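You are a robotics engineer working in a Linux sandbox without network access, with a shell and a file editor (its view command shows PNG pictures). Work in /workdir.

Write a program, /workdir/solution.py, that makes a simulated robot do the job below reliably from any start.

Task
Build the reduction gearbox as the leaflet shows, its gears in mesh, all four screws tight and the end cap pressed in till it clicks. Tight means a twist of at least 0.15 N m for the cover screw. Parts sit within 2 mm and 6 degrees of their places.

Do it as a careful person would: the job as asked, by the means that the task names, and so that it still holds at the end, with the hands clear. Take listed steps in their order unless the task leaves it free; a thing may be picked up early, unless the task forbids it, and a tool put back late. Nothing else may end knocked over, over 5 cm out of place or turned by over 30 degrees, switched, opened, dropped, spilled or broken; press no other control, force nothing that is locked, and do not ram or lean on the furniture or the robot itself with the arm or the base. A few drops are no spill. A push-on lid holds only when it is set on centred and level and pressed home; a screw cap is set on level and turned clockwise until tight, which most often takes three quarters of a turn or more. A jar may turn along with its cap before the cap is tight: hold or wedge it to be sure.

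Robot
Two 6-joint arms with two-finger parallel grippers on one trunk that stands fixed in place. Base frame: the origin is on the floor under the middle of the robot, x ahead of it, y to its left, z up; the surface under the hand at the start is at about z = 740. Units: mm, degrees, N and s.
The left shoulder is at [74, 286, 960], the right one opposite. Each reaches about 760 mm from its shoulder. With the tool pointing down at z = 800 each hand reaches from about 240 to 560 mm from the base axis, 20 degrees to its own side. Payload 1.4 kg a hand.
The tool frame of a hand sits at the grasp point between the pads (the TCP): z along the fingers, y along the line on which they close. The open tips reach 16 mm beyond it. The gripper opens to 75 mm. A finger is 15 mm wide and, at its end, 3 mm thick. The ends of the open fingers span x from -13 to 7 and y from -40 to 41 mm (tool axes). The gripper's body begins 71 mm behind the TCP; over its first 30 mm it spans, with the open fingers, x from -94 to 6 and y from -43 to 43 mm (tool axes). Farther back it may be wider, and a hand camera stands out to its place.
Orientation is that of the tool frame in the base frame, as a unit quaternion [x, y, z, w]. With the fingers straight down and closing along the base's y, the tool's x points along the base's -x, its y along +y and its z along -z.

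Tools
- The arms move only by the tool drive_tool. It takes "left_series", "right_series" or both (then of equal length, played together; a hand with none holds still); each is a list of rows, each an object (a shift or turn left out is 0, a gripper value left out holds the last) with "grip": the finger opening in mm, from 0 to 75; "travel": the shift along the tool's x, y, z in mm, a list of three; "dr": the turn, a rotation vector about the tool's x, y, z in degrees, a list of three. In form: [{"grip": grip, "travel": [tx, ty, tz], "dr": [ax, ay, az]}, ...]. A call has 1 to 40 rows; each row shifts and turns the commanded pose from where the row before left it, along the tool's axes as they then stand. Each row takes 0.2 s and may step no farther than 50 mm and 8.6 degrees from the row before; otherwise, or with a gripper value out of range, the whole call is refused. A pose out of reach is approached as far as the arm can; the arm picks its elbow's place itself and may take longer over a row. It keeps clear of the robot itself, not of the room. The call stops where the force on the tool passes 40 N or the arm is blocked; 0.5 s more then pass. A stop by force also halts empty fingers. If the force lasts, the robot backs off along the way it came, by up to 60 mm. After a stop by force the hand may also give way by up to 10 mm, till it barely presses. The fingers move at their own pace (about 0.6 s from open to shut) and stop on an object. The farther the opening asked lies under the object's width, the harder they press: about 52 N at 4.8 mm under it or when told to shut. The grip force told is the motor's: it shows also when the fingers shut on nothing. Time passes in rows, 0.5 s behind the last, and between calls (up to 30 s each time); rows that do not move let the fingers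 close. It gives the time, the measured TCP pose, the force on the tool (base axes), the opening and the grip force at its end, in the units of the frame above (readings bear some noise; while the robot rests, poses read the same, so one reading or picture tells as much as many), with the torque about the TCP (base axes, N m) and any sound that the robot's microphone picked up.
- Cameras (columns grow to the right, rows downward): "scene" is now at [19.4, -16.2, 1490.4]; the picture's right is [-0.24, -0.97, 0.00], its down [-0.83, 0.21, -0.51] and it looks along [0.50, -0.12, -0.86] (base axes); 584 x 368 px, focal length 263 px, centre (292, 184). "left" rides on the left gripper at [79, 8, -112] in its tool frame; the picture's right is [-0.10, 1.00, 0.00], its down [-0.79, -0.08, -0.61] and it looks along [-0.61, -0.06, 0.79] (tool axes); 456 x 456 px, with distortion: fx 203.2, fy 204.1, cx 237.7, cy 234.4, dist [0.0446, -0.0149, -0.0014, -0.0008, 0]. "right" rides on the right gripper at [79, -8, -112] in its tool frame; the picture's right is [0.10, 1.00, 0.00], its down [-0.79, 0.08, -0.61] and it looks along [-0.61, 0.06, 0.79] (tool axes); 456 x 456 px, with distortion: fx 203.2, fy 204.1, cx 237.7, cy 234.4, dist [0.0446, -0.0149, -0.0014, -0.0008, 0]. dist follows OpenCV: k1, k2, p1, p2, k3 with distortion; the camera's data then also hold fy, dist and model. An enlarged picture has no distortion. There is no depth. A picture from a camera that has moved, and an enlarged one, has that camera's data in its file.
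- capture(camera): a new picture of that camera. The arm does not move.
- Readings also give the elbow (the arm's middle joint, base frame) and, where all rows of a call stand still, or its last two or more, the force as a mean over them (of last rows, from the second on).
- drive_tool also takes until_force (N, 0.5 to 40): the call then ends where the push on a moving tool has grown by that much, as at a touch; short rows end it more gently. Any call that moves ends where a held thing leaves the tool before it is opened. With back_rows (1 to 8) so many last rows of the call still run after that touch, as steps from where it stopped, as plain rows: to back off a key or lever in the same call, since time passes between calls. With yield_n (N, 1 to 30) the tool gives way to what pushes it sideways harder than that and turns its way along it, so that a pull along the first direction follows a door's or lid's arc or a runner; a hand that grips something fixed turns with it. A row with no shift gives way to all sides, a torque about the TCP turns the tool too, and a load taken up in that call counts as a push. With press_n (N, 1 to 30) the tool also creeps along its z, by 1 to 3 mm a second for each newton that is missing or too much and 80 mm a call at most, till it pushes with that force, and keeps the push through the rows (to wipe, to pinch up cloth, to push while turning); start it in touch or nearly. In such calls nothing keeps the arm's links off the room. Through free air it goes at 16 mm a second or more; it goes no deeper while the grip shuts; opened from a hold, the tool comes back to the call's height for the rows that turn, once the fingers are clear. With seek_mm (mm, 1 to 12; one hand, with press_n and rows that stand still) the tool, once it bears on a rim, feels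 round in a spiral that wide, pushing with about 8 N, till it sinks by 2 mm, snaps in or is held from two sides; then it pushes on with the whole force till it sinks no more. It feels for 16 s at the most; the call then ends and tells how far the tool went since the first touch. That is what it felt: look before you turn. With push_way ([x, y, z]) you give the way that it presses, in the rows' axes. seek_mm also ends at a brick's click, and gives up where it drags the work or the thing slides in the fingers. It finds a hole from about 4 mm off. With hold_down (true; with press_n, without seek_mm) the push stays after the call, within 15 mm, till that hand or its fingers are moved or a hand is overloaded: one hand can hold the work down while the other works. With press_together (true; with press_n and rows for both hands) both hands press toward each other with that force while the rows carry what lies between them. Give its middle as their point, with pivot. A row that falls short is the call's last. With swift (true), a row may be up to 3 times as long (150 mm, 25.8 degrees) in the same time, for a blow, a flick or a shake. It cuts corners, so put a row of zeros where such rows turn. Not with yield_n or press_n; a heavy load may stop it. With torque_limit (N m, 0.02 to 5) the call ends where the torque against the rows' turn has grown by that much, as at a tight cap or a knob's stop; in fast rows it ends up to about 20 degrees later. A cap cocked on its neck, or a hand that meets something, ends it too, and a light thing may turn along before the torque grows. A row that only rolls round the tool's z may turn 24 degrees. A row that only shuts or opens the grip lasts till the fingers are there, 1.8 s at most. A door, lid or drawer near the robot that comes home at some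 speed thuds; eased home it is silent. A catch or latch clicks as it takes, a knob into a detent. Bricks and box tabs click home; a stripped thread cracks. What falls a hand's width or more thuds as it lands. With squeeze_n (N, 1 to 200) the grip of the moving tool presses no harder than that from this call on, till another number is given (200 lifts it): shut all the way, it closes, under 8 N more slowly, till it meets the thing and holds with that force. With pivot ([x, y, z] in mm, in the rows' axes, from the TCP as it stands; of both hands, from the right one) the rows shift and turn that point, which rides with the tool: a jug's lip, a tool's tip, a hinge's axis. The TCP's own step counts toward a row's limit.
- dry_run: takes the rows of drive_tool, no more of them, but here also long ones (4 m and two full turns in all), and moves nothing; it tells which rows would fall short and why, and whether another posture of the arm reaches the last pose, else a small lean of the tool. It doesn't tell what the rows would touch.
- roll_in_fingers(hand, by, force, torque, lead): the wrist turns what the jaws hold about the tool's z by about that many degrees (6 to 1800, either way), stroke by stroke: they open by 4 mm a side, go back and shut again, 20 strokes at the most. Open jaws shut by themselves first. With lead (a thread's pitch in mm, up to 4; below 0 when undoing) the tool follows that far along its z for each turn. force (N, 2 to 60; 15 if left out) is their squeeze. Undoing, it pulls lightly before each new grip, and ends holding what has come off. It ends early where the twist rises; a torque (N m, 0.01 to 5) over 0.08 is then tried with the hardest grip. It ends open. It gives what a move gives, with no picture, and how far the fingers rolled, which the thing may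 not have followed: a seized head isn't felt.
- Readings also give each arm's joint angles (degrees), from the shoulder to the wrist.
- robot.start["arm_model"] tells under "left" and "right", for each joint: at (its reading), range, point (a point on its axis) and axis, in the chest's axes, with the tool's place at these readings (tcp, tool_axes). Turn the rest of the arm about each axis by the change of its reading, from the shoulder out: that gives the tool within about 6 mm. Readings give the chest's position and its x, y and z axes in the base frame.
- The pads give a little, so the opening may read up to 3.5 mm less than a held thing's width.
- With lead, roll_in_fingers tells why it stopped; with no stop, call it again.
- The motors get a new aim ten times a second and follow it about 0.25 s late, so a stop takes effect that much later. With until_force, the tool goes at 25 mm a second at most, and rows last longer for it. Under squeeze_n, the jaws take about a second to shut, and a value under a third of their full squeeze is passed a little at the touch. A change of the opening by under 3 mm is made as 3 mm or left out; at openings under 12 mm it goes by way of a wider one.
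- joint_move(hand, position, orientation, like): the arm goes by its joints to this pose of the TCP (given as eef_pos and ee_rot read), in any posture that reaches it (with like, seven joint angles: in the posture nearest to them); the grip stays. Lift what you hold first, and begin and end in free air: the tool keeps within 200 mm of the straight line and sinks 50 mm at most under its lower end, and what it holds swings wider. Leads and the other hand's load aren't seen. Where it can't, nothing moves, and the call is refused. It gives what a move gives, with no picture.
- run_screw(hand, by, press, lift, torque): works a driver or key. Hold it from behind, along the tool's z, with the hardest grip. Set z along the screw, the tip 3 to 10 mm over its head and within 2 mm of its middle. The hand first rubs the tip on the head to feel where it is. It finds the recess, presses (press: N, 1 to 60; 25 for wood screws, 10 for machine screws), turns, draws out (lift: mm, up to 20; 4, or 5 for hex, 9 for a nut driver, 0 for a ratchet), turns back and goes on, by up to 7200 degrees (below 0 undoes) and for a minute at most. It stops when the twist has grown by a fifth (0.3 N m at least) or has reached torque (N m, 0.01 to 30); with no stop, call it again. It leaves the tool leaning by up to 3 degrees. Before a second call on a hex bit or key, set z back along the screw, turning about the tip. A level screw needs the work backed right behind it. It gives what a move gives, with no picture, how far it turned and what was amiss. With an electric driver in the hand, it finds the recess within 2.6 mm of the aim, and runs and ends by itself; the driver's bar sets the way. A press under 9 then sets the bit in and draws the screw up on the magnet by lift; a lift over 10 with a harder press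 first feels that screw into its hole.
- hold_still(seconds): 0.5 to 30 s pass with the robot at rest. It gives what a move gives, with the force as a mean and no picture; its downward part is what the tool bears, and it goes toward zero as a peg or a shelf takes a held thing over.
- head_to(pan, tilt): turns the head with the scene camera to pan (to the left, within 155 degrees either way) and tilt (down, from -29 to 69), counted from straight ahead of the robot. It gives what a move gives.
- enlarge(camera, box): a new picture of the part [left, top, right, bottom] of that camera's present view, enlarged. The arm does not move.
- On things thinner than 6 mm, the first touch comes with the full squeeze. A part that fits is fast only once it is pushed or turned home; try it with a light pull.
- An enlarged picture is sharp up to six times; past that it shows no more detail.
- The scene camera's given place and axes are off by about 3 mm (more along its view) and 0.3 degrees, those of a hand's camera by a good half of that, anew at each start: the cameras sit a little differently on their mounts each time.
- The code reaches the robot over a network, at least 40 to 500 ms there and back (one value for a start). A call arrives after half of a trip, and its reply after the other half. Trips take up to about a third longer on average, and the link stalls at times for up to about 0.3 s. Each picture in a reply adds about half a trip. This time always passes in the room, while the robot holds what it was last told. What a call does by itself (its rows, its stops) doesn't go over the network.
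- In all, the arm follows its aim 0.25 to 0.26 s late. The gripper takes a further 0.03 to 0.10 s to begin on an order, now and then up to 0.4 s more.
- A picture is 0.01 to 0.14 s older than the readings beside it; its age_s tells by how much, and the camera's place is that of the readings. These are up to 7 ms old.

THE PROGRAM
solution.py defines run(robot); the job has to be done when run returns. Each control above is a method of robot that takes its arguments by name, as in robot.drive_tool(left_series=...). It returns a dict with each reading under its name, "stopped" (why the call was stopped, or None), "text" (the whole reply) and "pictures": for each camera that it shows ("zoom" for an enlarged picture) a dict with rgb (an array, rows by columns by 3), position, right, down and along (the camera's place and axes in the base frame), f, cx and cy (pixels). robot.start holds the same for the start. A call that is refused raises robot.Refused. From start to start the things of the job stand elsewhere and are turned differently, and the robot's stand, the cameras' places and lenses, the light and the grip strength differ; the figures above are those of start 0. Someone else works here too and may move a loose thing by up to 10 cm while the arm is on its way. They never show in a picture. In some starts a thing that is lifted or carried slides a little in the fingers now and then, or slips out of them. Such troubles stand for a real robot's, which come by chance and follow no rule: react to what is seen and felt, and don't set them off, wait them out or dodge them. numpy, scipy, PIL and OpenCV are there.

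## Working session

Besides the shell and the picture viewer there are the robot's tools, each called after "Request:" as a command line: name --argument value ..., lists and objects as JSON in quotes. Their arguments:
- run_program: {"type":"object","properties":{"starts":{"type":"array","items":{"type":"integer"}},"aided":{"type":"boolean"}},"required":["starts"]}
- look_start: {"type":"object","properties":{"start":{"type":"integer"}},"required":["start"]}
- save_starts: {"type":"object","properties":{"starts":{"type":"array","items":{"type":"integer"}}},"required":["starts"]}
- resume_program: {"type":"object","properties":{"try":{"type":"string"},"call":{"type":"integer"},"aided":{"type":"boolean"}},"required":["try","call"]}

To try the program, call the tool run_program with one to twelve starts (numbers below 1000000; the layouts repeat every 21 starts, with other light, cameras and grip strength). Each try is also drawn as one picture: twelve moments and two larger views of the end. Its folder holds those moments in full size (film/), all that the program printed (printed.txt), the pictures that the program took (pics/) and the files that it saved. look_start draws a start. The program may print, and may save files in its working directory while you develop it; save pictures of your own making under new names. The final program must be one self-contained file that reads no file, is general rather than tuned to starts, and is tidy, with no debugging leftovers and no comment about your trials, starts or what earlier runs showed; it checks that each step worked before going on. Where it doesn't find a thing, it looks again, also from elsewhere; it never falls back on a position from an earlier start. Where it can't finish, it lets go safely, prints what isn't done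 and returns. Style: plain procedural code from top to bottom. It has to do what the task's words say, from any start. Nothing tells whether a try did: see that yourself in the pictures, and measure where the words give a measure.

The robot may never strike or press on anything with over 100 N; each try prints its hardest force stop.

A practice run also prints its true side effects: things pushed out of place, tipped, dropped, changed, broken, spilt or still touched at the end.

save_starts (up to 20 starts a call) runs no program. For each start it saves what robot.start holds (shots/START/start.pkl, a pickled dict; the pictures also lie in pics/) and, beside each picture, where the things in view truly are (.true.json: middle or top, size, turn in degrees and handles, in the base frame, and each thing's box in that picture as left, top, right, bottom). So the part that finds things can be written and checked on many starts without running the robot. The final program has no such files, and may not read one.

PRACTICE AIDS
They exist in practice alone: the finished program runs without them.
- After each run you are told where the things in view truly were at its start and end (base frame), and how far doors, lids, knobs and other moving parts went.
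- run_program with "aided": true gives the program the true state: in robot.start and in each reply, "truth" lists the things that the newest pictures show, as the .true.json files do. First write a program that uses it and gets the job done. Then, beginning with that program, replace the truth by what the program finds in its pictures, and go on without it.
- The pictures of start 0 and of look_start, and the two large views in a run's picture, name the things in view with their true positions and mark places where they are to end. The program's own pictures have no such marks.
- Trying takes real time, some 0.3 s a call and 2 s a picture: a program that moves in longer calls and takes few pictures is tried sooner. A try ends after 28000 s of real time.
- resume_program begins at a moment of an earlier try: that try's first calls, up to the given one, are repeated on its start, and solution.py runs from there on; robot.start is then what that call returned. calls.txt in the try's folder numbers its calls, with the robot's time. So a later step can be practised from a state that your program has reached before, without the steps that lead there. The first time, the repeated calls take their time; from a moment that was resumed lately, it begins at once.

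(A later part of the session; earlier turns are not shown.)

```bash
cd /workdir; cat src/5*
```

```text
# ---------------------------------------------------------------- keeping clear

MARGINS = {1: np.inf, 3: 3.0, 6: 1.0, 12: 0.3}   # what it costs a grasp to come so near to something


def built():
    """The kinds and poses of the parts that are in the gearbox so far."""
    return [(kind, state["housing"]["pose"] @ seat) for kind, seat in state["built"]]


def obstacles(*spared):
    """Maps of the heights of everything but some things, as they are and widened by each margin."""
    heights = state["fixtures"].copy()
    things = [(thing["kind"], thing["pose"]) for thing in state["things"] if id(thing) not in map(id, spared)] + built()
    for kind, pose in sorted(things, key=lambda item: not SHAPES[item[0]]["hollows"]):
        for block in SHAPES[kind]["blocks"]:
            points = apply(pose, block_points(block, 3))
            paint(heights, points, points[:, 2].max())
        for hollow in SHAPES[kind]["hollows"]:
            paint(heights, apply(pose, block_points(hollow, 3)), pose[2, 3] + max(hollow[5], 0), lower=True)
    return {margin: cv2.dilate(heights, round_kernel(margin)) for margin in (0, *MARGINS)}


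def clearance(heights, poses, points):
    """For each pose, by how much the points of its frame stay above a map."""
    places = apply(poses, points)
    return (places[..., 2] - look_up(heights, places)).min(-1)


def crowding(maps, poses, points):
    """For each pose, the cost of how near the points of its frame come to other things."""
    cost = np.zeros(poses.shape[:-2])
    near = cost == 0
    for margin, price in sorted(MARGINS.items(), reverse=True):
        near[near] = clearance(maps[margin], poses[near], points) < 0
        cost[near] += price
    return cost


def hand_points(hand):
    """Points on the hand and on what it holds, in the tool frame."""
    points = [both_fingers(opening(hand)), body_points(hand)]
    if state["held"][hand]:
        thing, grasp = state["held"][hand]
        points += [apply(inv(grasp), block_points(block, 8)) for block in SHAPES[thing["kind"]]["blocks"]]
    return np.vstack(points)


def lifted(hand, pose, level):
    """A tool pose brought up to a level, and leaning outward as far as the arm needs to get there."""
    place = np.maximum(pose[:3, 3], [-np.inf, -np.inf, level])
    axis = np.cross(place - arm_base(hand), Z)
    poses = frame(place) @ turn(axis / norm(axis), np.arange(0, 41, 2)) @ frame(axes=pose[:3, :3])
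    return poses[np.minimum(room(hand, poses), 4).argmax()]


def route(hand, goal):
    """Tool poses up, across at the lowest level that clears everything, and down, with a halt at each corner."""
    start, points = tool(hand), hand_points(hand)
    heights = obstacles(state["held"][hand] and state["held"][hand][0])[12]
    for level in np.arange(BENCH + 40, BENCH + 300, 15):
        ends = np.array([lifted(hand, pose, level) for pose in (start, goal)])
        joints = np.clip(inverse(hand, ends)[0], LIMITS[:, 0] + [0, 0, 18, 0, 0, 0] + 1, LIMITS[:, 1] - 1)
        path = forward(hand, np.linspace(*joints, 50))
        if clearance(heights, path, points).min() > 14 and trunk_room(path).min() > min(0, *trunk_room(ends)) - 5:
            break
    steps = inv(path[:-1]) @ path[1:]
    pace = max(max(norm(six[:3]) / 44, norm(six[3:]) / 7.8) for six in map(untwist, steps))
    path = forward(hand, np.linspace(*joints, int(49 * pace) + 2))
    return [path[0], *path, path[-1], goal]


def travel(hand, goal, grip=None):
    """Takes a hand to a pose in free air, with the other arm out of its way."""
    for other in SIDE:
        if other != hand:
            park(other)
    state["parked"].discard(hand)
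    move(hand, route(hand, goal), grip=grip, step=45)


def park(hand):
    rest = frame([90, 570 * SIDE[hand], 1000]) @ pointing(83 * SIDE[hand], 0)
    for _ in range(3):
        if hand not in state["parked"]:
            drive(hand, route(hand, rest), step=45)
        if norm((rest - tool(hand))[:3, 3]) < 80:
            state["parked"].add(hand)


def viewpoints(hand, target, ranges=(90, 140)):
    """Free tool poses from which the hand camera looks steeply at a point, past the fingers."""
    azimuth = heading(target - arm_base(hand))
    poses = np.array([frame(target) @ pointing(azimuth + aside, tilt) @ frame([-ahead, 0, -far]) for far in ranges
                      for tilt, ahead in ((0, -20), (15, -10), (-20, -20), (30, 10), (45, 35))
                      for aside in (0, 25, -25, 50, -50, 80, -80)])
    return poses[(room(hand, poses) > 10) & (clearance(obstacles()[12], poses, hand_points(hand)) > 25)]


# ---------------------------------------------------------------- calibration

SIGHTINGS = 4   # of the housing, for each arm


def calibrate_camera(hand):
    """Finds where the hand camera sits on the gripper, from the outline of the open fingers."""
    points, tangents = [], []
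    for side in (1, -1):
        corners = (FINGER_EDGE + Y * opening(hand) / 2) * [1, side, 1]
        for a, b in zip(corners, corners[1:]):
            shares = np.linspace(0.12, 0.88, 24) if norm(b - a) > 5 else np.linspace(0.3, 0.7, 4)
            points.append(a + np.outer(shares, b - a))
            tangents.append(np.tile(side * (b - a) / norm(b - a), (len(shares), 1)))
    model = {"points": np.vstack(points), "tangents": np.vstack(tangents), "polarity": -np.ones(len(np.vstack(points)))}
    lens = dict(state["lens"][hand], pose=state["mount"][hand])
    view = dict(zoom(hand, lens, model["points"] * [1, 1.15, 1]), pose=lens["pose"])
    pose, quality = fit(view, model, np.eye(4), (2, 2, 2, 0.12, 0.12, 0.12), reaches=(14, 12, 8, 5, 3, 2.5))
    if quality > 0.5:
        state["mount"][hand] = inv(pose) @ lens["pose"]
    return quality > 0.5


def solve_offsets(sightings):
    """Finds the offsets of the joint readings and the housing's pose that agree best with the
    sightings. Gives how far each sighting is off then, in units of the usual scatter."""
    guess, before = state["housing"]["pose"], np.ravel([state["offsets"][hand] for hand in SIDE])

    def unpack(numbers):
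        return dict(zip(SIDE, numbers[3:].reshape(2, 6))), guess @ twist(np.r_[numbers[:2], 0, 0, 0, numbers[2]])

    def errors(numbers):
        offsets, housing = unpack(numbers)
        misses = [untwist(inv(housing) @ shifted_joints(hand, read, offsets[hand]) @ seen)
                  for hand, read, seen in sightings]
        misses = np.array(misses) / [1, 1, 1.3, 0.35, 0.35, 0.25]
        return np.r_[misses.ravel(), numbers[:3] / [5, 5, 1], numbers[3:] / 1.7]

    solution = least_squares(errors, np.r_[0, 0, 0, before], loss="soft_l1")
    state["offsets"], pose = unpack(solution.x)
    return pose, abs(solution.fun[:-15]).reshape(-1, 6).max(1)


def calibrate_arms():
    """Looks at the housing from several postures of each arm that can get there. Gives its pose."""
    sightings, pose = [], state["housing"]["pose"]
    state["ready"], views = set(), {hand: viewpoints(hand, apply(pose, Z * FLANGE)) for hand in SIDE}
    for hand, poses in views.items():
        if len(poses) < np.clip(max(map(len, views.values())), SIGHTINGS, 12):
            continue
        poses = poses[room(hand, poses) >= min(25, np.sort(room(hand, poses))[-min(len(poses), 8)])]
        joints, order = inverse(hand, poses)[0], [0]
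        while len(order) < SIGHTINGS:
            order.append(norm((joints[:, None] - joints[order]) / [1, 1, 1, 1, 1, 2], axis=2).min(1).argmax())
        for count, index in enumerate(sorted(order, key=lambda k: joints[k, 5])):
            travel(hand, poses[index], grip=75)
            if hand not in state["mounted"] and calibrate_camera(hand):
                state["mounted"].add(hand)
            view = camera_view(hand, surround(SHAPES["housing"], pose, 25 if count else 55))
            guesses = [pose @ frame(Z * rise) @ turn(Z, yaw) for rise in (0, -12, 12) for yaw in (0, -4, 4)]
            seen, _ = match(view, SHAPES["housing"], guesses, 25 if count else 55, (15, 15, 15, 4, 4, 4))
            seen, quality = fit(view, SHAPES["housing"], seen, (15, 15, 15, 4, 4, 4))
            if quality > 0.55:
                sightings.append((hand, read_pose(hand), inv(tool(hand)) @ seen))
                pose, misses = solve_offsets(sightings)
        agreeing = sightings and sum(misses[[seen[0] == hand for seen in sightings]] < 4)
        require(agreeing and agreeing >= SIGHTINGS - 1, "the sightings of the housing disagree")
        state["ready"].add(hand)
    require(state["ready"], "the housing is out of reach")
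    return pose


# ---------------------------------------------------------------- surveying

def head_tiles():
    for hand in SIDE:
        park(hand)
    whole = state["lens"]["scene"]
    return [enlarged("scene", whole, pixels(whole, [x, y, BENCH]), whole["f"] / 950) for x, y in TILES]


def loose(kind):
    """The things of a kind that aren't built in yet, the nearest to the gearbox first."""
    return sorted((thing for thing in state["things"] if thing["kind"] == kind),
                  key=lambda thing: norm((thing["pose"] - state["housing"]["pose"])[:2, 3]))


def wanted():
    """How many parts of each kind are still to be built in."""
    return {kind: count - [other for other, _ in state["built"]].count(kind) for kind, count in COUNTS.items()}


def on_gearbox(thing):
    place = apply(inv(state["housing"]["pose"]), thing["pose"][:3, 3])
    return place[2] > 4 and abs(place[0]) < 94 and abs(place[1]) < 48


def survey(tiles):
    """Maps the bench anew from the head camera's pictures. Parts known to lie on the gearbox are kept,
    and so are those that aren't recognised this time if there is still something in their place.
    A part that a hand has set down, and that is still there, keeps the pose that it was given."""
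    view = stitch([dict(tile, pose=state["head error"] @ tile["pose"]) for tile in tiles])
    masks, housing = colours(view), state["housing"]
    covered = any(thing["kind"] == "cover" and on_gearbox(thing) for thing in state["things"])
    pose = None if covered else find_slab(view, gearbox_shape())
    if pose is not None:
        housing["pose"] = pose if pose[:3, 0] @ housing["pose"][:3, 0] > 0 else pose @ turn(Z, 180)
    things = [thing for thing in state["things"] if thing is not housing and on_gearbox(thing)] + [housing]
    for kind, pose in [(thing["kind"], thing["pose"]) for thing in things] + built():
        hide_thing(view, kind, pose)
    missing = {kind: count - [thing["kind"] for thing in things].count(kind) for kind, count in wanted().items()}
    pose = find_slab(view, SHAPES["cover"]) if missing["cover"] else None
    if pose is not None:
        things.append({"kind": "cover", "pose": pose})
        hide_thing(view, "cover", pose)
    state["mat"], state["fixtures"] = hide_clutter(view, masks)
    racks = add_fixtures(view, masks, state["fixtures"])
    things += find_loose(view, masks, missing, racks)
    for thing in state["things"]:
        kind = thing["kind"]
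        for other in things if thing.get("placed") else ():
            shift = middle_of(kind, other["pose"]) - middle_of(kind, thing["pose"])
            if other["kind"] == kind and norm(shift[:2]) < 12:
                other.update(thing)
        if kind in COUNTS and [other["kind"] for other in things].count(kind) < wanted()[kind]:
            inside = silhouette(view, SHAPES[kind]["blocks"], thing["pose"])
            if (inside & masks["thing"] & (view["free"] > 0)).sum() > inside.sum() / 2:
                things.append(thing)
    state["things"] = things


def sight_housing():
    """Maps the bench, with the head turned another way if need be. Gives the pictures and the housing's pose."""
    for pan in (0, -15, 15):
        call("head_to", pan=pan, tilt=58)
        state["lens"]["scene"] = as_view(call("capture", camera="scene")["pictures"]["scene"])
        tiles = head_tiles()
        survey(tiles)
        view = camera_view("scene", surround(SHAPES["housing"], state["housing"]["pose"], 25))
        seen, quality = match(view, SHAPES["housing"], [state["housing"]["pose"]], 15, (20, 20, 20, 3, 3, 3))
        if quality > 0.5:
            return tiles, seen
    raise Trouble("the housing isn't found")


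def calibrate():
    """Maps the bench, calibrates the arms on the housing, and fits the head camera to them."""
    tiles, seen = sight_housing()
    correction = calibrate_arms() @ inv(seen)
    require(norm(apply(correction, seen[:3, 3]) - seen[:3, 3]) < 35, "the housing has been moved")
    state["head error"] = correction @ state["head error"]
    survey(tiles)


def scan(kind):
    """Searches the bench with the hand cameras for parts of a kind that the head camera doesn't see."""
    for hand in sorted(state["ready"], key=lambda hand: (hand == "left") == (kind in ("screw", "cap", "cover"))):
        for x, y in ((440, 190), (560, 330), (460, 470), (580, 60), (380, 20), (340, 350)):
            missing = wanted()[kind] - len(loose(kind))
            spot = np.array([x, y * SIDE[hand], BENCH])
            poses = viewpoints(hand, spot, ranges=(190, 150))
            if missing <= 0 or not len(poses):
                continue
            travel(hand, poses[0], grip=75)
            view = stitch([camera_view(hand, spot + 150 * np.array([X, -X, Y, -Y]))])
            masks = colours(view)
            view["free"] *= state["mat"]
            for other in [(thing["kind"], thing["pose"]) for thing in state["things"]] + built():
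                hide_thing(view, *other)
            pose = find_slab(view, SHAPES["cover"], spot[:2], 160) if kind == "cover" else None
            state["things"] += [] if pose is None else [{"kind": "cover", "pose": pose}]
            racks = add_fixtures(view, masks, state["fixtures"].copy())
            state["things"] += find_loose(view, masks, dict(dict.fromkeys(COUNTS, 0), **{kind: missing}), racks)
    if not loose(kind):
        state["ruled out"] = []


def wake(robot):
    """Starts the state of a run, and takes note of the hand cameras."""
    state.update(robot=robot, read=dict(robot.start), heard="", things=[], built=[], parked=set(), daring=0,
                 mounted=set(), ready=set(), housing={"kind": "housing", "pose": standing(500, 0, 90)},
                 held=dict.fromkeys(SIDE), offsets=dict.fromkeys(SIDE, np.zeros(6)),
                 fixtures=np.full(MAP_SIZE, BENCH + 120, "f4"))
    state["head error"], state["ruled out"] = np.eye(4), []
    state["lens"] = {hand: as_view(robot.start["pictures"][hand]) for hand in SIDE}
    state["mount"] = {hand: inv(read_pose(hand)) @ state["lens"][hand]["pose"] for hand in SIDE}
```

```bash
cd /workdir; sed -n 1,260p src/6*
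```

```text
# ---------------------------------------------------------------- choosing grasps

def hold(width, low, tilt, cost=0.0, at=np.eye(4), depth=2.0):
    """A way to hold a thing: in the frame at, the fingers lean by tilt and reach down to the height low."""
    axes, pad = pointing(0, tilt), np.array([3 * np.clip(tilt / 20, -1, 1), 0, 16 - depth])
    below = min(apply(axes, [[6, 0, 16], [-6, 0, 16]] - pad)[:, 2])
    return {"pose": at @ frame(Z * (low - below)) @ axes @ frame(-pad), "width": width, "cost": cost}


def tumbled_holds(kind, *sites):
    """Ways to hold a shaft that has fallen over, from any side at some sites of (height, width, cost)."""
    ways = [{"pose": frame(height * Z) @ pointing(0, angle) @ frame(-10 * Z), "width": width, "cost": cost}
            for height, width, cost in sites for angle in range(-180, 180, 6)]
    return [way for way in ways if distance(SHAPES[kind], apply(way["pose"], both_fingers(way["width"] + 3))).min() > 1]


def lying_holds():
    """Ways to take a lying screw square by its head."""
    return [hold(13, -4.7, tilt, 0, frame(20 * Z) @ turn(Y, -78) @ turn(Z, way), 3)
            for tilt in (-33, -27, -15, 0, 15, 28, 36, 43) for way in (0, 180)]


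def askew_holds():
    """Ways to take a lying screw at any angle to its axis, round its middle or its head."""
    ways = []
    for skew in np.arange(0.0, 360, 18):
        across, along = abs(np.cos(np.radians(skew))), abs(np.sin(np.radians(skew)))
        for height, width in [(12, min(13 * across + 24 * along, 25))] + [(20, 15)] * int(along < 0.7):
            at = frame(Z * height) @ turn(Y, -78) @ turn(Z, skew)
            ways += [hold(width, -0.5 - 0.21 * height, tilt, across * along, at, 3)
                     for tilt in (-15, 0, 15, 28, 36, 43, 48)]
    return ways


def wall_holds(width, low, depth, places):
    """Ways to pinch a wall of the housing or the cover; a place is (x, y, the wall's heading, cost)."""
    return [hold(width, low, tilt, cost, turn(Z, half) @ frame([x, y, 0]) @ turn(Z, angle + way), depth)
            for x, y, angle, cost in places for half in (0, 180) for way in (0, 180)
            for tilt in (0, 10, 20, 28, 35, 39, 43, 47)]


TILTS = (0, 10, 20, 28, 35, 42, -12)
HOLDS = {
    "cover": [hold(42, 9, tilt, depth=4) for tilt in TILTS],
    "bearing": [hold(28, 2.5, tilt) for tilt in TILTS + (46, 49)],
    "cap": [hold(34, 4.5, tilt) for tilt in TILTS + (49,)],
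    "cluster": [hold(17.1, 38.5, tilt, depth=3) for tilt in TILTS + (50, 58)],
    "output": [hold(11.6, 56, tilt, depth=9) for tilt in TILTS + (50, 57, 64, 70)],
    "screw": [hold(13, 16.5, tilt) for tilt in TILTS] + lying_holds(),
}
HOLDS["pinion"] = HOLDS["output"]
TUMBLED_HOLDS = {"output": tumbled_holds("output", (60, 11.6, 0.5), (15, 62, 3)),
                 "pinion": tumbled_holds("pinion", (60, 11.6, 0.5), (30.5, 35, 3)),
                 "cluster": tumbled_holds("cluster", (30.5, 62, 3))}
SLIDING_HOLDS = {
    "housing": wall_holds(11, 22, 12, [(0, 42.5, 0, 0), (35, 42.5, 0, 1), (-35, 42.5, 0, 1)])
    + wall_holds(14, 22, 12, [(87, 0, 90, 1.5)]),
    "cover": wall_holds(42, 9, 4, [(0, 0, 0, 0), (35, 0, 0, 0.3)])
    + wall_holds(8.5, 9, 4, [(45 + 17.5 * np.sin(angle), 17.5 * np.cos(angle), -np.degrees(angle), 1)
                             for angle in np.radians(np.arange(0, 181, 15))]),
}
PRESSING_HOLDS = {
    "bearing": [hold(19, 8, tilt) for tilt in TILTS],
    "cocked": [hold(0, 8, tilt, at=frame(3 * np.sign(tilt) * X), depth=0) for tilt in TILTS],
    "cap": [hold(0, 12, tilt) for tilt in TILTS],
}
REGRASP = 2.0   # what it costs to set a thing down and take it up again
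RELEASE = 2.5   # the gap that the fingers need to let go of a thing


def blindness(maps, poses):
    """For each tool pose, the cost of something that stands between the hand camera and the fingertips."""
    sights = np.linspace([(0, -8, 12), (0, 8, 12)], [(79, 0, -112)] * 2, 20)[2:].reshape(-1, 3)
    return 4.0 * (clearance(maps[3], poses, sights) < -10)


def poor_sight(kind, poses, in_gearbox):
    """For each tool pose, the cost of a hand camera that hangs too low to see a seat, or looks along a shaft."""
    eye = apply(poses, [(79, 0, -112)])[..., 0, 2] - BENCH - FLANGE
    cost = np.maximum(55 - eye, 0) / 12 + 5 * (kind in SHAFTS) * (poses[..., 2, 0] > 0.4)
    return np.where(poses[..., 2, 0] < -0.7, np.inf, in_gearbox * cost)


def effort(hand, poses, width, gap, maps):
    """What it costs to have the hand at tool poses with each finger a gap away from the thing."""
    tilt, slant = 180 - lean(poses), abs(poses[..., 2, 1])
    cost = np.where((tilt < 72) & (slant < 0.65) & (hand in state["ready"]), (tilt / 45) ** 2 + 4 * slant ** 2, np.inf)
    for failed in state["shunned"]:
        change = poses - failed
        cost += 2 * (norm(change[..., :2, 3], axis=-1) < 30) * (norm(change[..., :3, :3], axis=(-2, -1)) < 0.5)
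    near = poses[np.isfinite(cost)]
    reach = np.minimum(room(hand, near), room(hand, raised(near, 50)) + 4)
    strain = np.clip(1 - reach / 40, 0, 1) + (inverse(hand, near)[0][:, 5] / 130) ** 2
    cost[np.isfinite(cost)] += np.where(reach > 6, strain, np.inf)
    near = poses[np.isfinite(cost)]
    fingers = np.vstack([both_fingers(width + 2 * gap), both_fingers(width + 4)])
    hindrance = crowding(maps, near, fingers) + (gap > RELEASE) * blindness(maps, near)
    cost[np.isfinite(cost)] += np.where(clearance(maps[12], near, body_points(hand)) < 4, np.inf, hindrance)
    return cost


def grasp_costs(kind, poses, gap, maps, ways=None):
    """For each pose of a thing, and each hand's ways to hold it: the least cost, and the grasp for that."""
    spins = turn(Z, np.arange(0, 360, 180 if SHAPES[kind]["hollows"] else 15))
    costs, grasps = [], []
    for hand in SIDE:
        for way in ways or HOLDS[kind]:
            choice = spins @ way["pose"]
            cost = effort(hand, np.array(poses)[:, None] @ choice, way["width"], gap, maps)
            costs.append(cost.min(1) + way["cost"] / 2)
            grasps.append(choice[cost.argmin(1)])
    return np.transpose(costs), np.swapaxes(grasps, 0, 1)


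def ground(maps):
    """For each spot of the map: its place, the free space round it (negative in things) and how far an arm is."""
    free = (state["mat"] & (maps[1] <= BENCH)).astype("u1")
    places = MAP_CORNER - np.indices(MAP_SIZE).transpose(1, 2, 0)
    space = cv2.distanceTransform(free, cv2.DIST_L2, 5) - cv2.distanceTransform(1 - free, cv2.DIST_L2, 5)
    return places, space, np.min([norm(places - arm_base(hand)[:2], axis=2) for hand in state["ready"]], 0)


def stage_poses(thing, maps):
    """Poses on free spots of the mat in which a thing can be set down: upright or as it has lain, and a shaft
    that lies head down also halfway up."""
    kind, leaning = thing["kind"], lean(thing["pose"])
    places, space, far = ground(maps)
    merit = np.where((space > 32) & (far > 270) & (far < 560), np.minimum(space, 75) - abs(far - 380) / 5, -np.inf)
    if kind == "cover":
        turns = [(0, azimuth) for azimuth in np.arange(0.0, 180, 15)]
    else:
        leans = [leaning] * int(leaning > 30) + [*RESTING_LEANS[kind][:1]] * int(kind in SHAFTS and leaning > 95)
        turns = [(angle, azimuth) for angle in leans for azimuth in np.arange(0.0, 360, 30)]
        turns += [(0, 0)] * (kind != "screw" or not turns)
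    poses = []
    while np.isfinite(merit.max()) and len(poses) < 12 * len(turns):
        spot = places[np.unravel_index(merit.argmax(), MAP_SIZE)]
        merit[norm(places - spot, axis=2) < 70] = -np.inf
        for pose in (resting(kind, spot, *angles) for angles in turns):
            points = apply(pose, SHAPES[kind]["points"])
            if look_up(state["mat"], points).all() and look_up(maps[12], points).max() <= BENCH:
                poses.append(pose)
    return poses


def plan_carry(thing, targets, maps):
    """The first carry on the cheapest way to bring a thing to one of some targets, by up to two stops."""
    kind = thing["kind"]
    ways = HOLDS[kind] + (TUMBLED_HOLDS.get(kind, []) if lean(thing["pose"]) > 30 else [])
    (wide,), (wide_grasps,) = grasp_costs(kind, [thing["pose"]], 6, maps, ways)
    (tight,), (tight_grasps,) = grasp_costs(kind, [thing["pose"]], 3, maps, ways)
    taking = np.minimum(wide, tight + 1.5)
    goals, onward = targets, [0.0] * len(targets)
    putting, releases = grasp_costs(kind, goals, RELEASE, maps, ways)
    putting += poor_sight(kind, np.array(goals)[:, None] @ releases, goals[0][2, 3] > BENCH + 10)
    stages = stage_poses(thing, maps) if (taking + putting).min() > taking.min() + putting.min() + REGRASP else []
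    if stages:
        costs, grasps = grasp_costs(kind, stages, 6, maps, ways)
        last = REGRASP + (costs + putting.min(0)).min(1)
        onward += list(np.minimum(last, REGRASP + ((costs[:, None] + costs).min(2) + last).min(1)))
        goals, putting, releases = goals + stages, np.vstack([putting, costs]), np.vstack([releases, grasps])
    total = taking + putting + np.array(onward)[:, None]
    goal, k = np.unravel_index(total.argmin(), total.shape)
    grasp, gap = (wide_grasps[k], 6) if wide[k] <= taking[k] else (tight_grasps[k], 3)
    return {"cost": total.min(), "thing": thing, "hand": list(SIDE)[k // len(ways)], "grasp": grasp, "gap": gap,
            "width": ways[k % len(ways)]["width"], "final": goal < len(targets),
            "target": goals[goal] @ releases[goal, k] @ inv(grasp)}


def plan_snatch(thing, maps):
    """A carry to open ground for a lying screw that the fingers can take only askew, so that it may turn in them."""
    pose = thing["pose"] = resting("screw", middle_of("screw", thing["pose"]), 78, heading(thing["pose"][:3, 2]))
    stages, plans = np.reshape(stage_poses(thing, maps), (-1, 4, 4)), [{"cost": np.inf}]
    for hand in SIDE:
        for way in askew_holds():
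            taking = effort(hand, pose @ way["pose"][None], way["width"], 4, maps)[0] + way["cost"] + 2 * REGRASP
            if np.isfinite(taking) and len(stages):
                total = taking + effort(hand, stages @ way["pose"], way["width"], 6, maps) + np.arange(len(stages)) / 50
                plans.append({"cost": total.min(), "thing": thing, "hand": hand, "grasp": way["pose"], "gap": 4,
                              "width": way["width"], "askew": True, "final": False, "target": stages[total.argmin()]})
    return min(plans, key=lambda plan: plan["cost"])


def rake_spot(kind, pose):
    """The top of a flat thing where a fingertip gets hold of it: a screw's head, else the middle."""
    return np.r_[apply(pose, 20 * Z * (kind == "screw"))[:2], top_of(kind, pose)]


def detours(space, far):
    """For each spot of the map, how far a flat thing has to go from there, round obstacles, to be in easy reach."""
    toll = np.where(space > 19, 1, 6).astype("f4")[::4, ::4]
    way = np.where(far > 600, 1e4, 0).astype("f4")[::4, ::4]
    for _ in range(100):
        way = np.min([way, cv2.erode(way, round_kernel(1)) + 4 * toll, cv2.erode(way, None) + 5.7 * toll], 0)
    return cv2.resize(way, MAP_SIZE[::-1])


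def plan_rake(thing, maps):
    """A stroke of the closed fingertips that draws a flat thing to open ground or toward an arm.
    The hand reaches farthest when it is rolled on its side."""
    kind, spot, plans = thing["kind"], rake_spot(thing["kind"], thing["pose"]), [{"cost": np.inf}]
    _, space, far = ground(maps)
    strokes = np.vstack([length * turn(Z, np.arange(0, 360, 15))[:, :3, 0] for length in range(20, 61, 5)])
    lanes = middle_of(kind, thing["pose"]) + strokes[:, None] * np.linspace(0, 1, 12)[:, None]
    widths = look_up(space, lanes)
    merit = np.minimum(widths, 30) - 1.5 * look_up(detours(space, far), lanes)
    gain = (merit[:, -1] - merit[:, 0]) * (widths.min(1) >= min(widths[0, 0] - 1, 19)) - norm(strokes, axis=1) / 20
    choices = (-20, 15, 30, 42, 50, 55), (0, 70, -70, 100, -100), range(-60, 61, 20), (2, 7)[:1 + (kind == "screw")]
    tilts, rolls, asides, behinds = np.reshape(np.meshgrid(*choices), (4, -1))
    for stroke in strokes[np.argsort(-gain)[:(gain > 5).sum()]][:24]:
        for hand in state["ready"]:
            axes = pointing(heading(spot - arm_base(hand)) + asides, tilts) @ turn(Z, rolls)
            corners = apply(axes, [(x, y, 16) for x in (-6, 6) for y in (-1, 1)])
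            tips = corners[np.arange(len(axes)), corners[..., 2].argmin(1)]
            touches = frame(-tips - np.outer(behinds, stroke / norm(stroke))) @ axes
            poses = frame(spot + np.array([25 * Z, 2 * Z, 2 * Z + stroke / 2, 2 * Z + stroke]))[:, None] @ touches
            cost = 8 + (tilts / 45) ** 2 + abs(rolls) / 100 + abs(asides) / 200 - (behinds > 2)
            cost += crowding(maps, poses, both_fingers(0)).max(0) / 4 + blindness(maps, poses[1])
            cost[(room(hand, poses).min(0) < 3) | (clearance(maps[6], poses, body_points(hand)).min(0) < 3)] = np.inf
            plans.append({"cost": cost.min(), "thing": thing, "hand": hand, "touch": touches[cost.argmin()],
                          "stroke": stroke})
        if any(np.isfinite(plan["cost"]) for plan in plans):
            break
    return min(plans, key=lambda plan: plan["cost"])


def plan_slide(thing, unfitness, parts):
    """The cheapest straight slide of the housing or the cover to a place that is fit for the work. Movable
    parts are in its way if it would meet them, or if the housing would end between them and the arms."""
    kind, slab = thing["kind"], SHAPES[thing["kind"]]["blocks"][0][:5]
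    maps, rim = obstacles(thing, *parts), outline(*slab, 1, 8)[0]
    steps = np.mgrid[-280:41:20, -240:241:20, -75:76:15].reshape(3, -1).T[:, None] * np.linspace(0, 1, 11)[:, None]
    paths = frame(steps * [1, 1, 0]) @ thing["pose"] @ turn(Z, steps[..., 2])
    cost = 2 * norm(steps[:, -1] / [100, 100, 60], axis=1) + crowding(maps, paths[:, 1:], rim).max(1)
    for margin, price in ((8, np.inf), (20, 1), (35, 1)):
        inner = cv2.erode(state["mat"].astype("u1"), round_kernel(margin))
        cost[~look_up(inner, apply(paths[:, -1], rim)).all(1)] += price
    cost[np.isfinite(cost)] += unfitness(paths[np.isfinite(cost), -1], maps)
    in_way = np.zeros((len(paths), len(parts)), bool)
    for k, part in enumerate(parts):
        spot, size = middle_of(part["kind"], part["pose"]), max(block[2] for block in SHAPES[part["kind"]]["blocks"])
        in_way[:, k] = (block_distance(apply(inv(paths), [spot]), slab + (-99, 99)) < size + 14).any((1, 2))
        back = min(((arm_base(hand) - spot) * [1, 1, 0] for hand in SIDE), key=norm)
        if kind == "housing" and norm(back) > 500:
            lane = spot + np.outer([40, 80, 120], back / norm(back))
            in_way[:, k] |= (block_distance(apply(inv(paths[:, -1]), lane), slab + (-99, 99)) < 15).any(1)
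    cost += REGRASP * in_way.sum(1)
    cheapest, plans = np.argsort(cost)[:150], [{"cost": np.inf}]
    for hand in SIDE:
        ways = SLIDING_HOLDS[kind]
        starting = [effort(hand, thing["pose"] @ way["pose"][None], way["width"], 6, maps)[0] + way["cost"]
                    for way in ways]
        for way in (ways[k] for k in np.argsort(starting)[:25] if np.isfinite(starting[k])):
            dragging = effort(hand, paths[cheapest, ::2] @ way["pose"], way["width"], 6, maps).max(1)
            total = cost[cheapest] + way["cost"] + 2 * dragging
            k = cheapest[total.argmin()]
            plans.append({"cost": total.min(), "thing": thing, "hand": hand, "grasp": way["pose"], "gap": 6,
                          "width": way["width"], "path": paths[k],
```

```bash
cd /workdir; sed -n 260,510p src/6*
```

```text
                          "width": way["width"], "path": paths[k],
                          "in way": [parts[n] for n in np.flatnonzero(in_way[k])]})
    return min(plans, key=lambda plan: plan["cost"])


# ---------------------------------------------------------------- looking with the hand camera

def holding(hand):
    """The kind of the thing in a hand, and its pose."""
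    thing, grasp = state["held"][hand]
    return thing["kind"], tool(hand) @ inv(grasp)


def look(camera, model, poses, span, spread, before=(), least=0.45, **scene):
    """Where a camera finds a thing that is expected at one of some poses behind others, or None."""
    view = dict(camera_view(camera, surround(model, poses[0], np.max(span) + 6)), **scene)
    for other in before:
        hide_thing(view, *other)
    pose, quality = recognise(view, model, poses, span, spread)
    return pose if quality > least else None


def look_in_hand(hand):
    """Measures how the thing sits in the fingers; it may have slid or swung between the pads.
    A screw that is seen along its axis shows only where its head is."""
    require(opening(hand) > 6, "the part has slipped out of the fingers")
    thing, grasp = state["held"][hand]
    model, pad, eye = SHAPES[thing["kind"]], frame(12 * Z), (grasp @ state["mount"][hand])[:3, 3]
    spread = (2, 2, 2, 3, 3, 1.5 if model["hollows"] else 0.01)
    near = [(x, 0, 0, 0, 0, 0) for x in (0, -3, 3)]
    far = [(x, 0, z, 0, swing, 0) for x in (0, -4, 4) for z in (0, -4, 4, 8) for swing in (0, -5, 5, -10, 10, -17, 17)]
    if thing["kind"] == "screw" and norm(eye[:2]) < 0.4 * eye[2]:
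        spread, far = (2, 2, 0.1, 0.1, 0.1, 0.01), [(x, 0, 0, 0, 0, 0) for x in (-1.5, 1.5, 5)]
    for slips in (near, far):
        guesses = [tool(hand) @ pad @ twist(slip) @ inv(grasp @ pad) for slip in slips]
        seen = look(hand, model, guesses, (1, 2.5), spread, least=0.5)
        if seen is not None:
            state["held"][hand] = thing, inv(seen) @ tool(hand)
            return
    raise Trouble("the part doesn't sit in the fingers as it should")


def look_at_gearbox(hand, span, *before):
    """The housing's pose as a hand camera sees it now, past some things and what the hand holds."""
    before += (holding(hand),) if state["held"][hand] else ()
    ahead = (tool(hand) @ state["mount"][hand])[:3, 2] * [1, 1, 0]
    guesses = [frame(share * span * ahead) @ state["housing"]["pose"] for share in (0, -0.4, 0.4)]
    seen = look(hand, gearbox_shape(), guesses, span, (6, 6, 5, 0.7, 0.7, 2), before, least=0.5)
    require(seen is not None, "the gearbox isn't seen where it was")
    state["housing"]["pose"] = standing(*apply(seen, Z * FLANGE)[:2], heading(seen[:3, 0]))
    return seen


# ---------------------------------------------------------------- moving things on the bench

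def top_of(kind, pose):
    return max(apply(pose, block_points(block, 3))[:, 2].max() for block in SHAPES[kind]["blocks"])


def forget(thing):
    state["things"] = [other for other in state["things"] if other is not thing]


def locate(hand, thing, pose, span, doubt):
    """Where the hand camera finds a resting thing within span mm of a pose. One that leans may also point
    up to doubt degrees another way, and where that is any way, a shaft may also lean otherwise or stand."""
    kind, middle = thing["kind"], middle_of(thing["kind"], pose)
    doubt = min(doubt, 8) if on_gearbox(thing) else doubt
    turns = sorted(range(-doubt, doubt + 1, 8), key=abs) if lean(pose) > 12 else [0]
    guesses = [frame(middle) @ turn(Z, angle) @ frame(-middle) @ pose for angle in turns]
    if kind in SHAFTS and doubt > 90:
        guesses += [standing(*middle[:2], heading(pose[:3, 1]) - 90)] + resting_poses(kind, middle) * (len(turns) > 1)
    least, spread = 0.38 if lean(pose) > 12 else 0.45, rest_spread(kind, pose, height=4)
    for reach in (span, span + 12):
        seen = look(hand, SHAPES[kind], guesses, reach, spread, least=least, heights=obstacles(thing)[0])
        if seen is not None:
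            return seen
        call("hold_still", seconds=1)
    if kind != "housing":
        state["ruled out"].append((kind, thing["pose"]))
        forget(thing)
    raise Trouble(f"the {kind} isn't where it was")


def note(thing, seen):
    """Enters a thing in the map as a hand camera has seen it; small shifts are put down to the arm."""
    shift = middle_of(thing["kind"], thing["pose"]) - middle_of(thing["kind"], seen)
    thing["pose"] = frame(shift if norm(shift[:2]) < 7 else shift * Z) @ seen


def pick(plan):
    """Finds a thing with the hand camera and grasps it. Tells whether it did: a thing that is found
    to lie otherwise than planned for is only noted."""
    hand, thing, grasp = plan["hand"], plan["thing"], plan["grasp"]
    kind, pose = thing["kind"], thing["pose"]
    above = top_of(kind, pose) - apply(pose @ grasp, both_fingers(0))[:, 2].min()
    travel(hand, raised(pose @ grasp, above + 35), grip=plan["width"] + 2 * plan["gap"])
    for span, doubt in ((24, 176), (6, 8), (4, 0), (4, 0)):
        pose = locate(hand, thing, pose, span, doubt)
        change = untwist(inv(thing["pose"]) @ pose)
        if norm(change[:3]) > 22 or norm(change[3:]) > 12:
            note(thing, pose)
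            return False
        goal = backed(pose @ grasp, above + 6)
        if span < 24 and norm((goal - tool(hand))[:2, 3]) < 1.2:
            break
        move(hand, [goal])
    move(hand, [pose @ grasp], step=10)
    set_grip(hand, 0)
    centring = frame(Y * (inv(tool(hand)) @ pose @ grasp)[1, 3])
    state["held"][hand] = thing, inv(pose) @ tool(hand) @ centring
    if opening(hand) < 5 or abs(opening(hand) - plan["width"] + 1) > 3 and "askew" not in plan:
        let_go(hand, plan["gap"], above + 20)
        raise Trouble(f"the fingers have missed the {kind}")
    return True


def let_go(hand, gap, rise):
    """Opens the fingers by a gap on each side and lifts the hand away."""
    state["held"][hand][0]["pose"], state["held"][hand] = holding(hand)[1], None
    set_grip(hand, opening(hand) + 1.2 + 2 * gap)
    move(hand, [raised(tool(hand), rise)], step=15)


def set_down(hand, target, square=True):
    """Sets the held thing down on the bench; if it was grasped square, after a look at how it sits."""
    travel(hand, raised(target @ state["held"][hand][1], 14))
    if square:
        with suppress(Trouble):
            look_in_hand(hand)
    thing, grasp = state["held"][hand]
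    move(hand, [raised(target @ grasp, 5)], step=8)
    move(hand, [raised(target @ grasp, -1.5)], step=3)
    let_go(hand, 5, top_of(thing["kind"], target) - BENCH + 10)
    thing.update(pose=target, placed=True)


def put_away(hand):
    """Sets the held thing down on the nearest free spot that suits the way it is held."""
    thing, grasp = state["held"][hand]
    maps = obstacles(thing)
    spins = turn(Z, np.arange(0, 360, 360 if SHAPES[thing["kind"]]["hollows"] else 15))
    poses = (np.array(stage_poses(thing, maps)).reshape(-1, 1, 4, 4) @ spins).reshape(-1, 4, 4)
    cost = effort(hand, poses @ grasp, opening(hand), 6, maps) + norm((poses - tool(hand))[:, :2, 3], axis=1) / 200
    set_down(hand, poses[cost.argmin()] if np.isfinite(cost).any() else thing["pose"])


def rake(plan):
    """Sets the closed fingertips on a flat thing with a light push and draws it along."""
    hand, thing, stroke = plan["hand"], plan["thing"], frame(plan["stroke"])
    kind, pose = thing["kind"], thing["pose"]
    travel(hand, raised(frame(rake_spot(kind, pose)) @ plan["touch"], 25), grip=0)
    for span, doubt, height in ((24, 176, 10), (6, 8, 6), (4, 8, 3)):
        pose = locate(hand, thing, pose, span, doubt)
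        touch = frame(rake_spot(kind, pose)) @ plan["touch"]
        move(hand, [raised(touch, height)], step=10)
    commands = [straining(hand, raised(aim, -2), np.r_[-2 * Z, 0, 0, 0]) for aim in (touch, stroke @ touch)]
    move(hand, [raised(touch, -2), *commands, raised(stroke @ touch, 20)], step=4, start=raised(touch, height))
    move(hand, [lifted(hand, stroke @ touch, BENCH + 110)])
    note(thing, locate(hand, thing, frame(plan["stroke"] / 2) @ pose, 40, 176))


def plan_fetch(things, targets):
    """The best first move to bring one of some things to one of the targets."""
    plans = []
    for thing in things:
        plans.append(plan_carry(thing, targets, obstacles(thing)))
        if plans[-1]["cost"] < 3:
            break
    for thing in things if min(plan["cost"] for plan in plans) > 7 else ():
        if thing["kind"] == "screw" and lean(thing["pose"]) > 45:
            plans.append(plan_snatch(thing, obstacles(thing)))
        if top_of(thing["kind"], thing["pose"]) < BENCH + 17:
            plans.append(plan_rake(thing, obstacles(thing)))
    return min(plans, key=lambda plan: plan["cost"])


def fetch(things, targets):
    """Takes up one of some things so that the hand can bring it to one of the targets. Where no one
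    grasp will do, it moves the thing to a better spot first and takes it up anew. Gives the last plan."""
    for _ in range(8):
        plan = plan_fetch(things, targets)
        if np.isinf(plan["cost"]):
            forget(things[0])
            state["daring"] += 3
            raise Trouble(f"the {things[0]['kind']} can't be grasped where it lies")
        if "stroke" in plan:
            rake(plan)
        elif pick(plan):
            if plan["final"]:
                return plan
            set_down(plan["hand"], plan["target"], "askew" not in plan)
        things = [plan["thing"]]
    raise Trouble(f"the {things[0]['kind']} can't be brought to its place")


def slide(plan):
    """Pinches the housing or the cover and drags it along a path, with a level force that grows as needed."""
    hand, thing = plan["hand"], plan["thing"]
    pick(plan)
    command = aim = tool(hand)
    goal = plan["path"][-1] @ inv(thing["pose"]) @ command
    load, level = np.zeros(6), [0, 1, 5]
    for _ in range(40):
        here = tool(hand)
        left, lag = (np.r_[(pose - here)[:2, 3], untwist(pose @ inv(here))[5]] for pose in (goal, aim))
        if norm(left / [6, 6, 3]) < 1 or norm(load[:2]) > 32 or abs(load[5]) > 2.6:
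            break
        give = jacobian(hand, here)[:, level]
        load[level] += np.linalg.solve(give.T / np.degrees(STIFFNESS) @ give, lag * [0.001, 0.001, np.radians(1)])
        left *= max(0, 1 - 1 / norm(left / [18, 18, 7]))
        aim = frame([-left[0], -left[1], 0]) @ frame(goal[:3, 3], (turn(Z, -left[2]) @ goal)[:3, :3])
        command, start = straining(hand, aim, load), command
        if drive(hand, [command], step=12, rest=1, start=start)["stopped"]:
            command = tool(hand)
            break
    drive(hand, [tool(hand)], step=12, rest=2, start=command)
    let_go(hand, 6, 45)
    thing["pose"] = standing(*thing["pose"][:2, 3], heading(thing["pose"][:3, 0]))


def relocate(thing, unfitness):
    """Slides the housing or the cover to a better place if that pays, after clearing its way. Tells whether it did."""
    movable = [other for other in state["things"] if not SHAPES[other["kind"]]["hollows"]]
    for _ in range(12):
        present = unfitness(thing["pose"][None], obstacles(thing))[0]
        plan = plan_slide(thing, unfitness, movable) if present > 4 else {"cost": np.inf}
        if plan["cost"] + 1 >= present:
            break
        if not plan["in way"]:
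            slide(plan)
            return True
        part = max(plan["in way"], key=lambda part: top_of(part["kind"], part["pose"]))
        maps = obstacles(part)
        for heights in maps.values():
            paint(heights, apply(plan["path"], outline(0, 0, 115, 70, 30, 0, 20)[0]).reshape(-1, 3), BENCH + 60)
        targets = stage_poses(part, maps)
        if targets and np.isfinite(plan_fetch([part], targets)["cost"]):
            carry = fetch([part], targets)
            set_down(carry["hand"], carry["target"])
        else:
            movable = [other for other in movable if other is not part]
    return False
```

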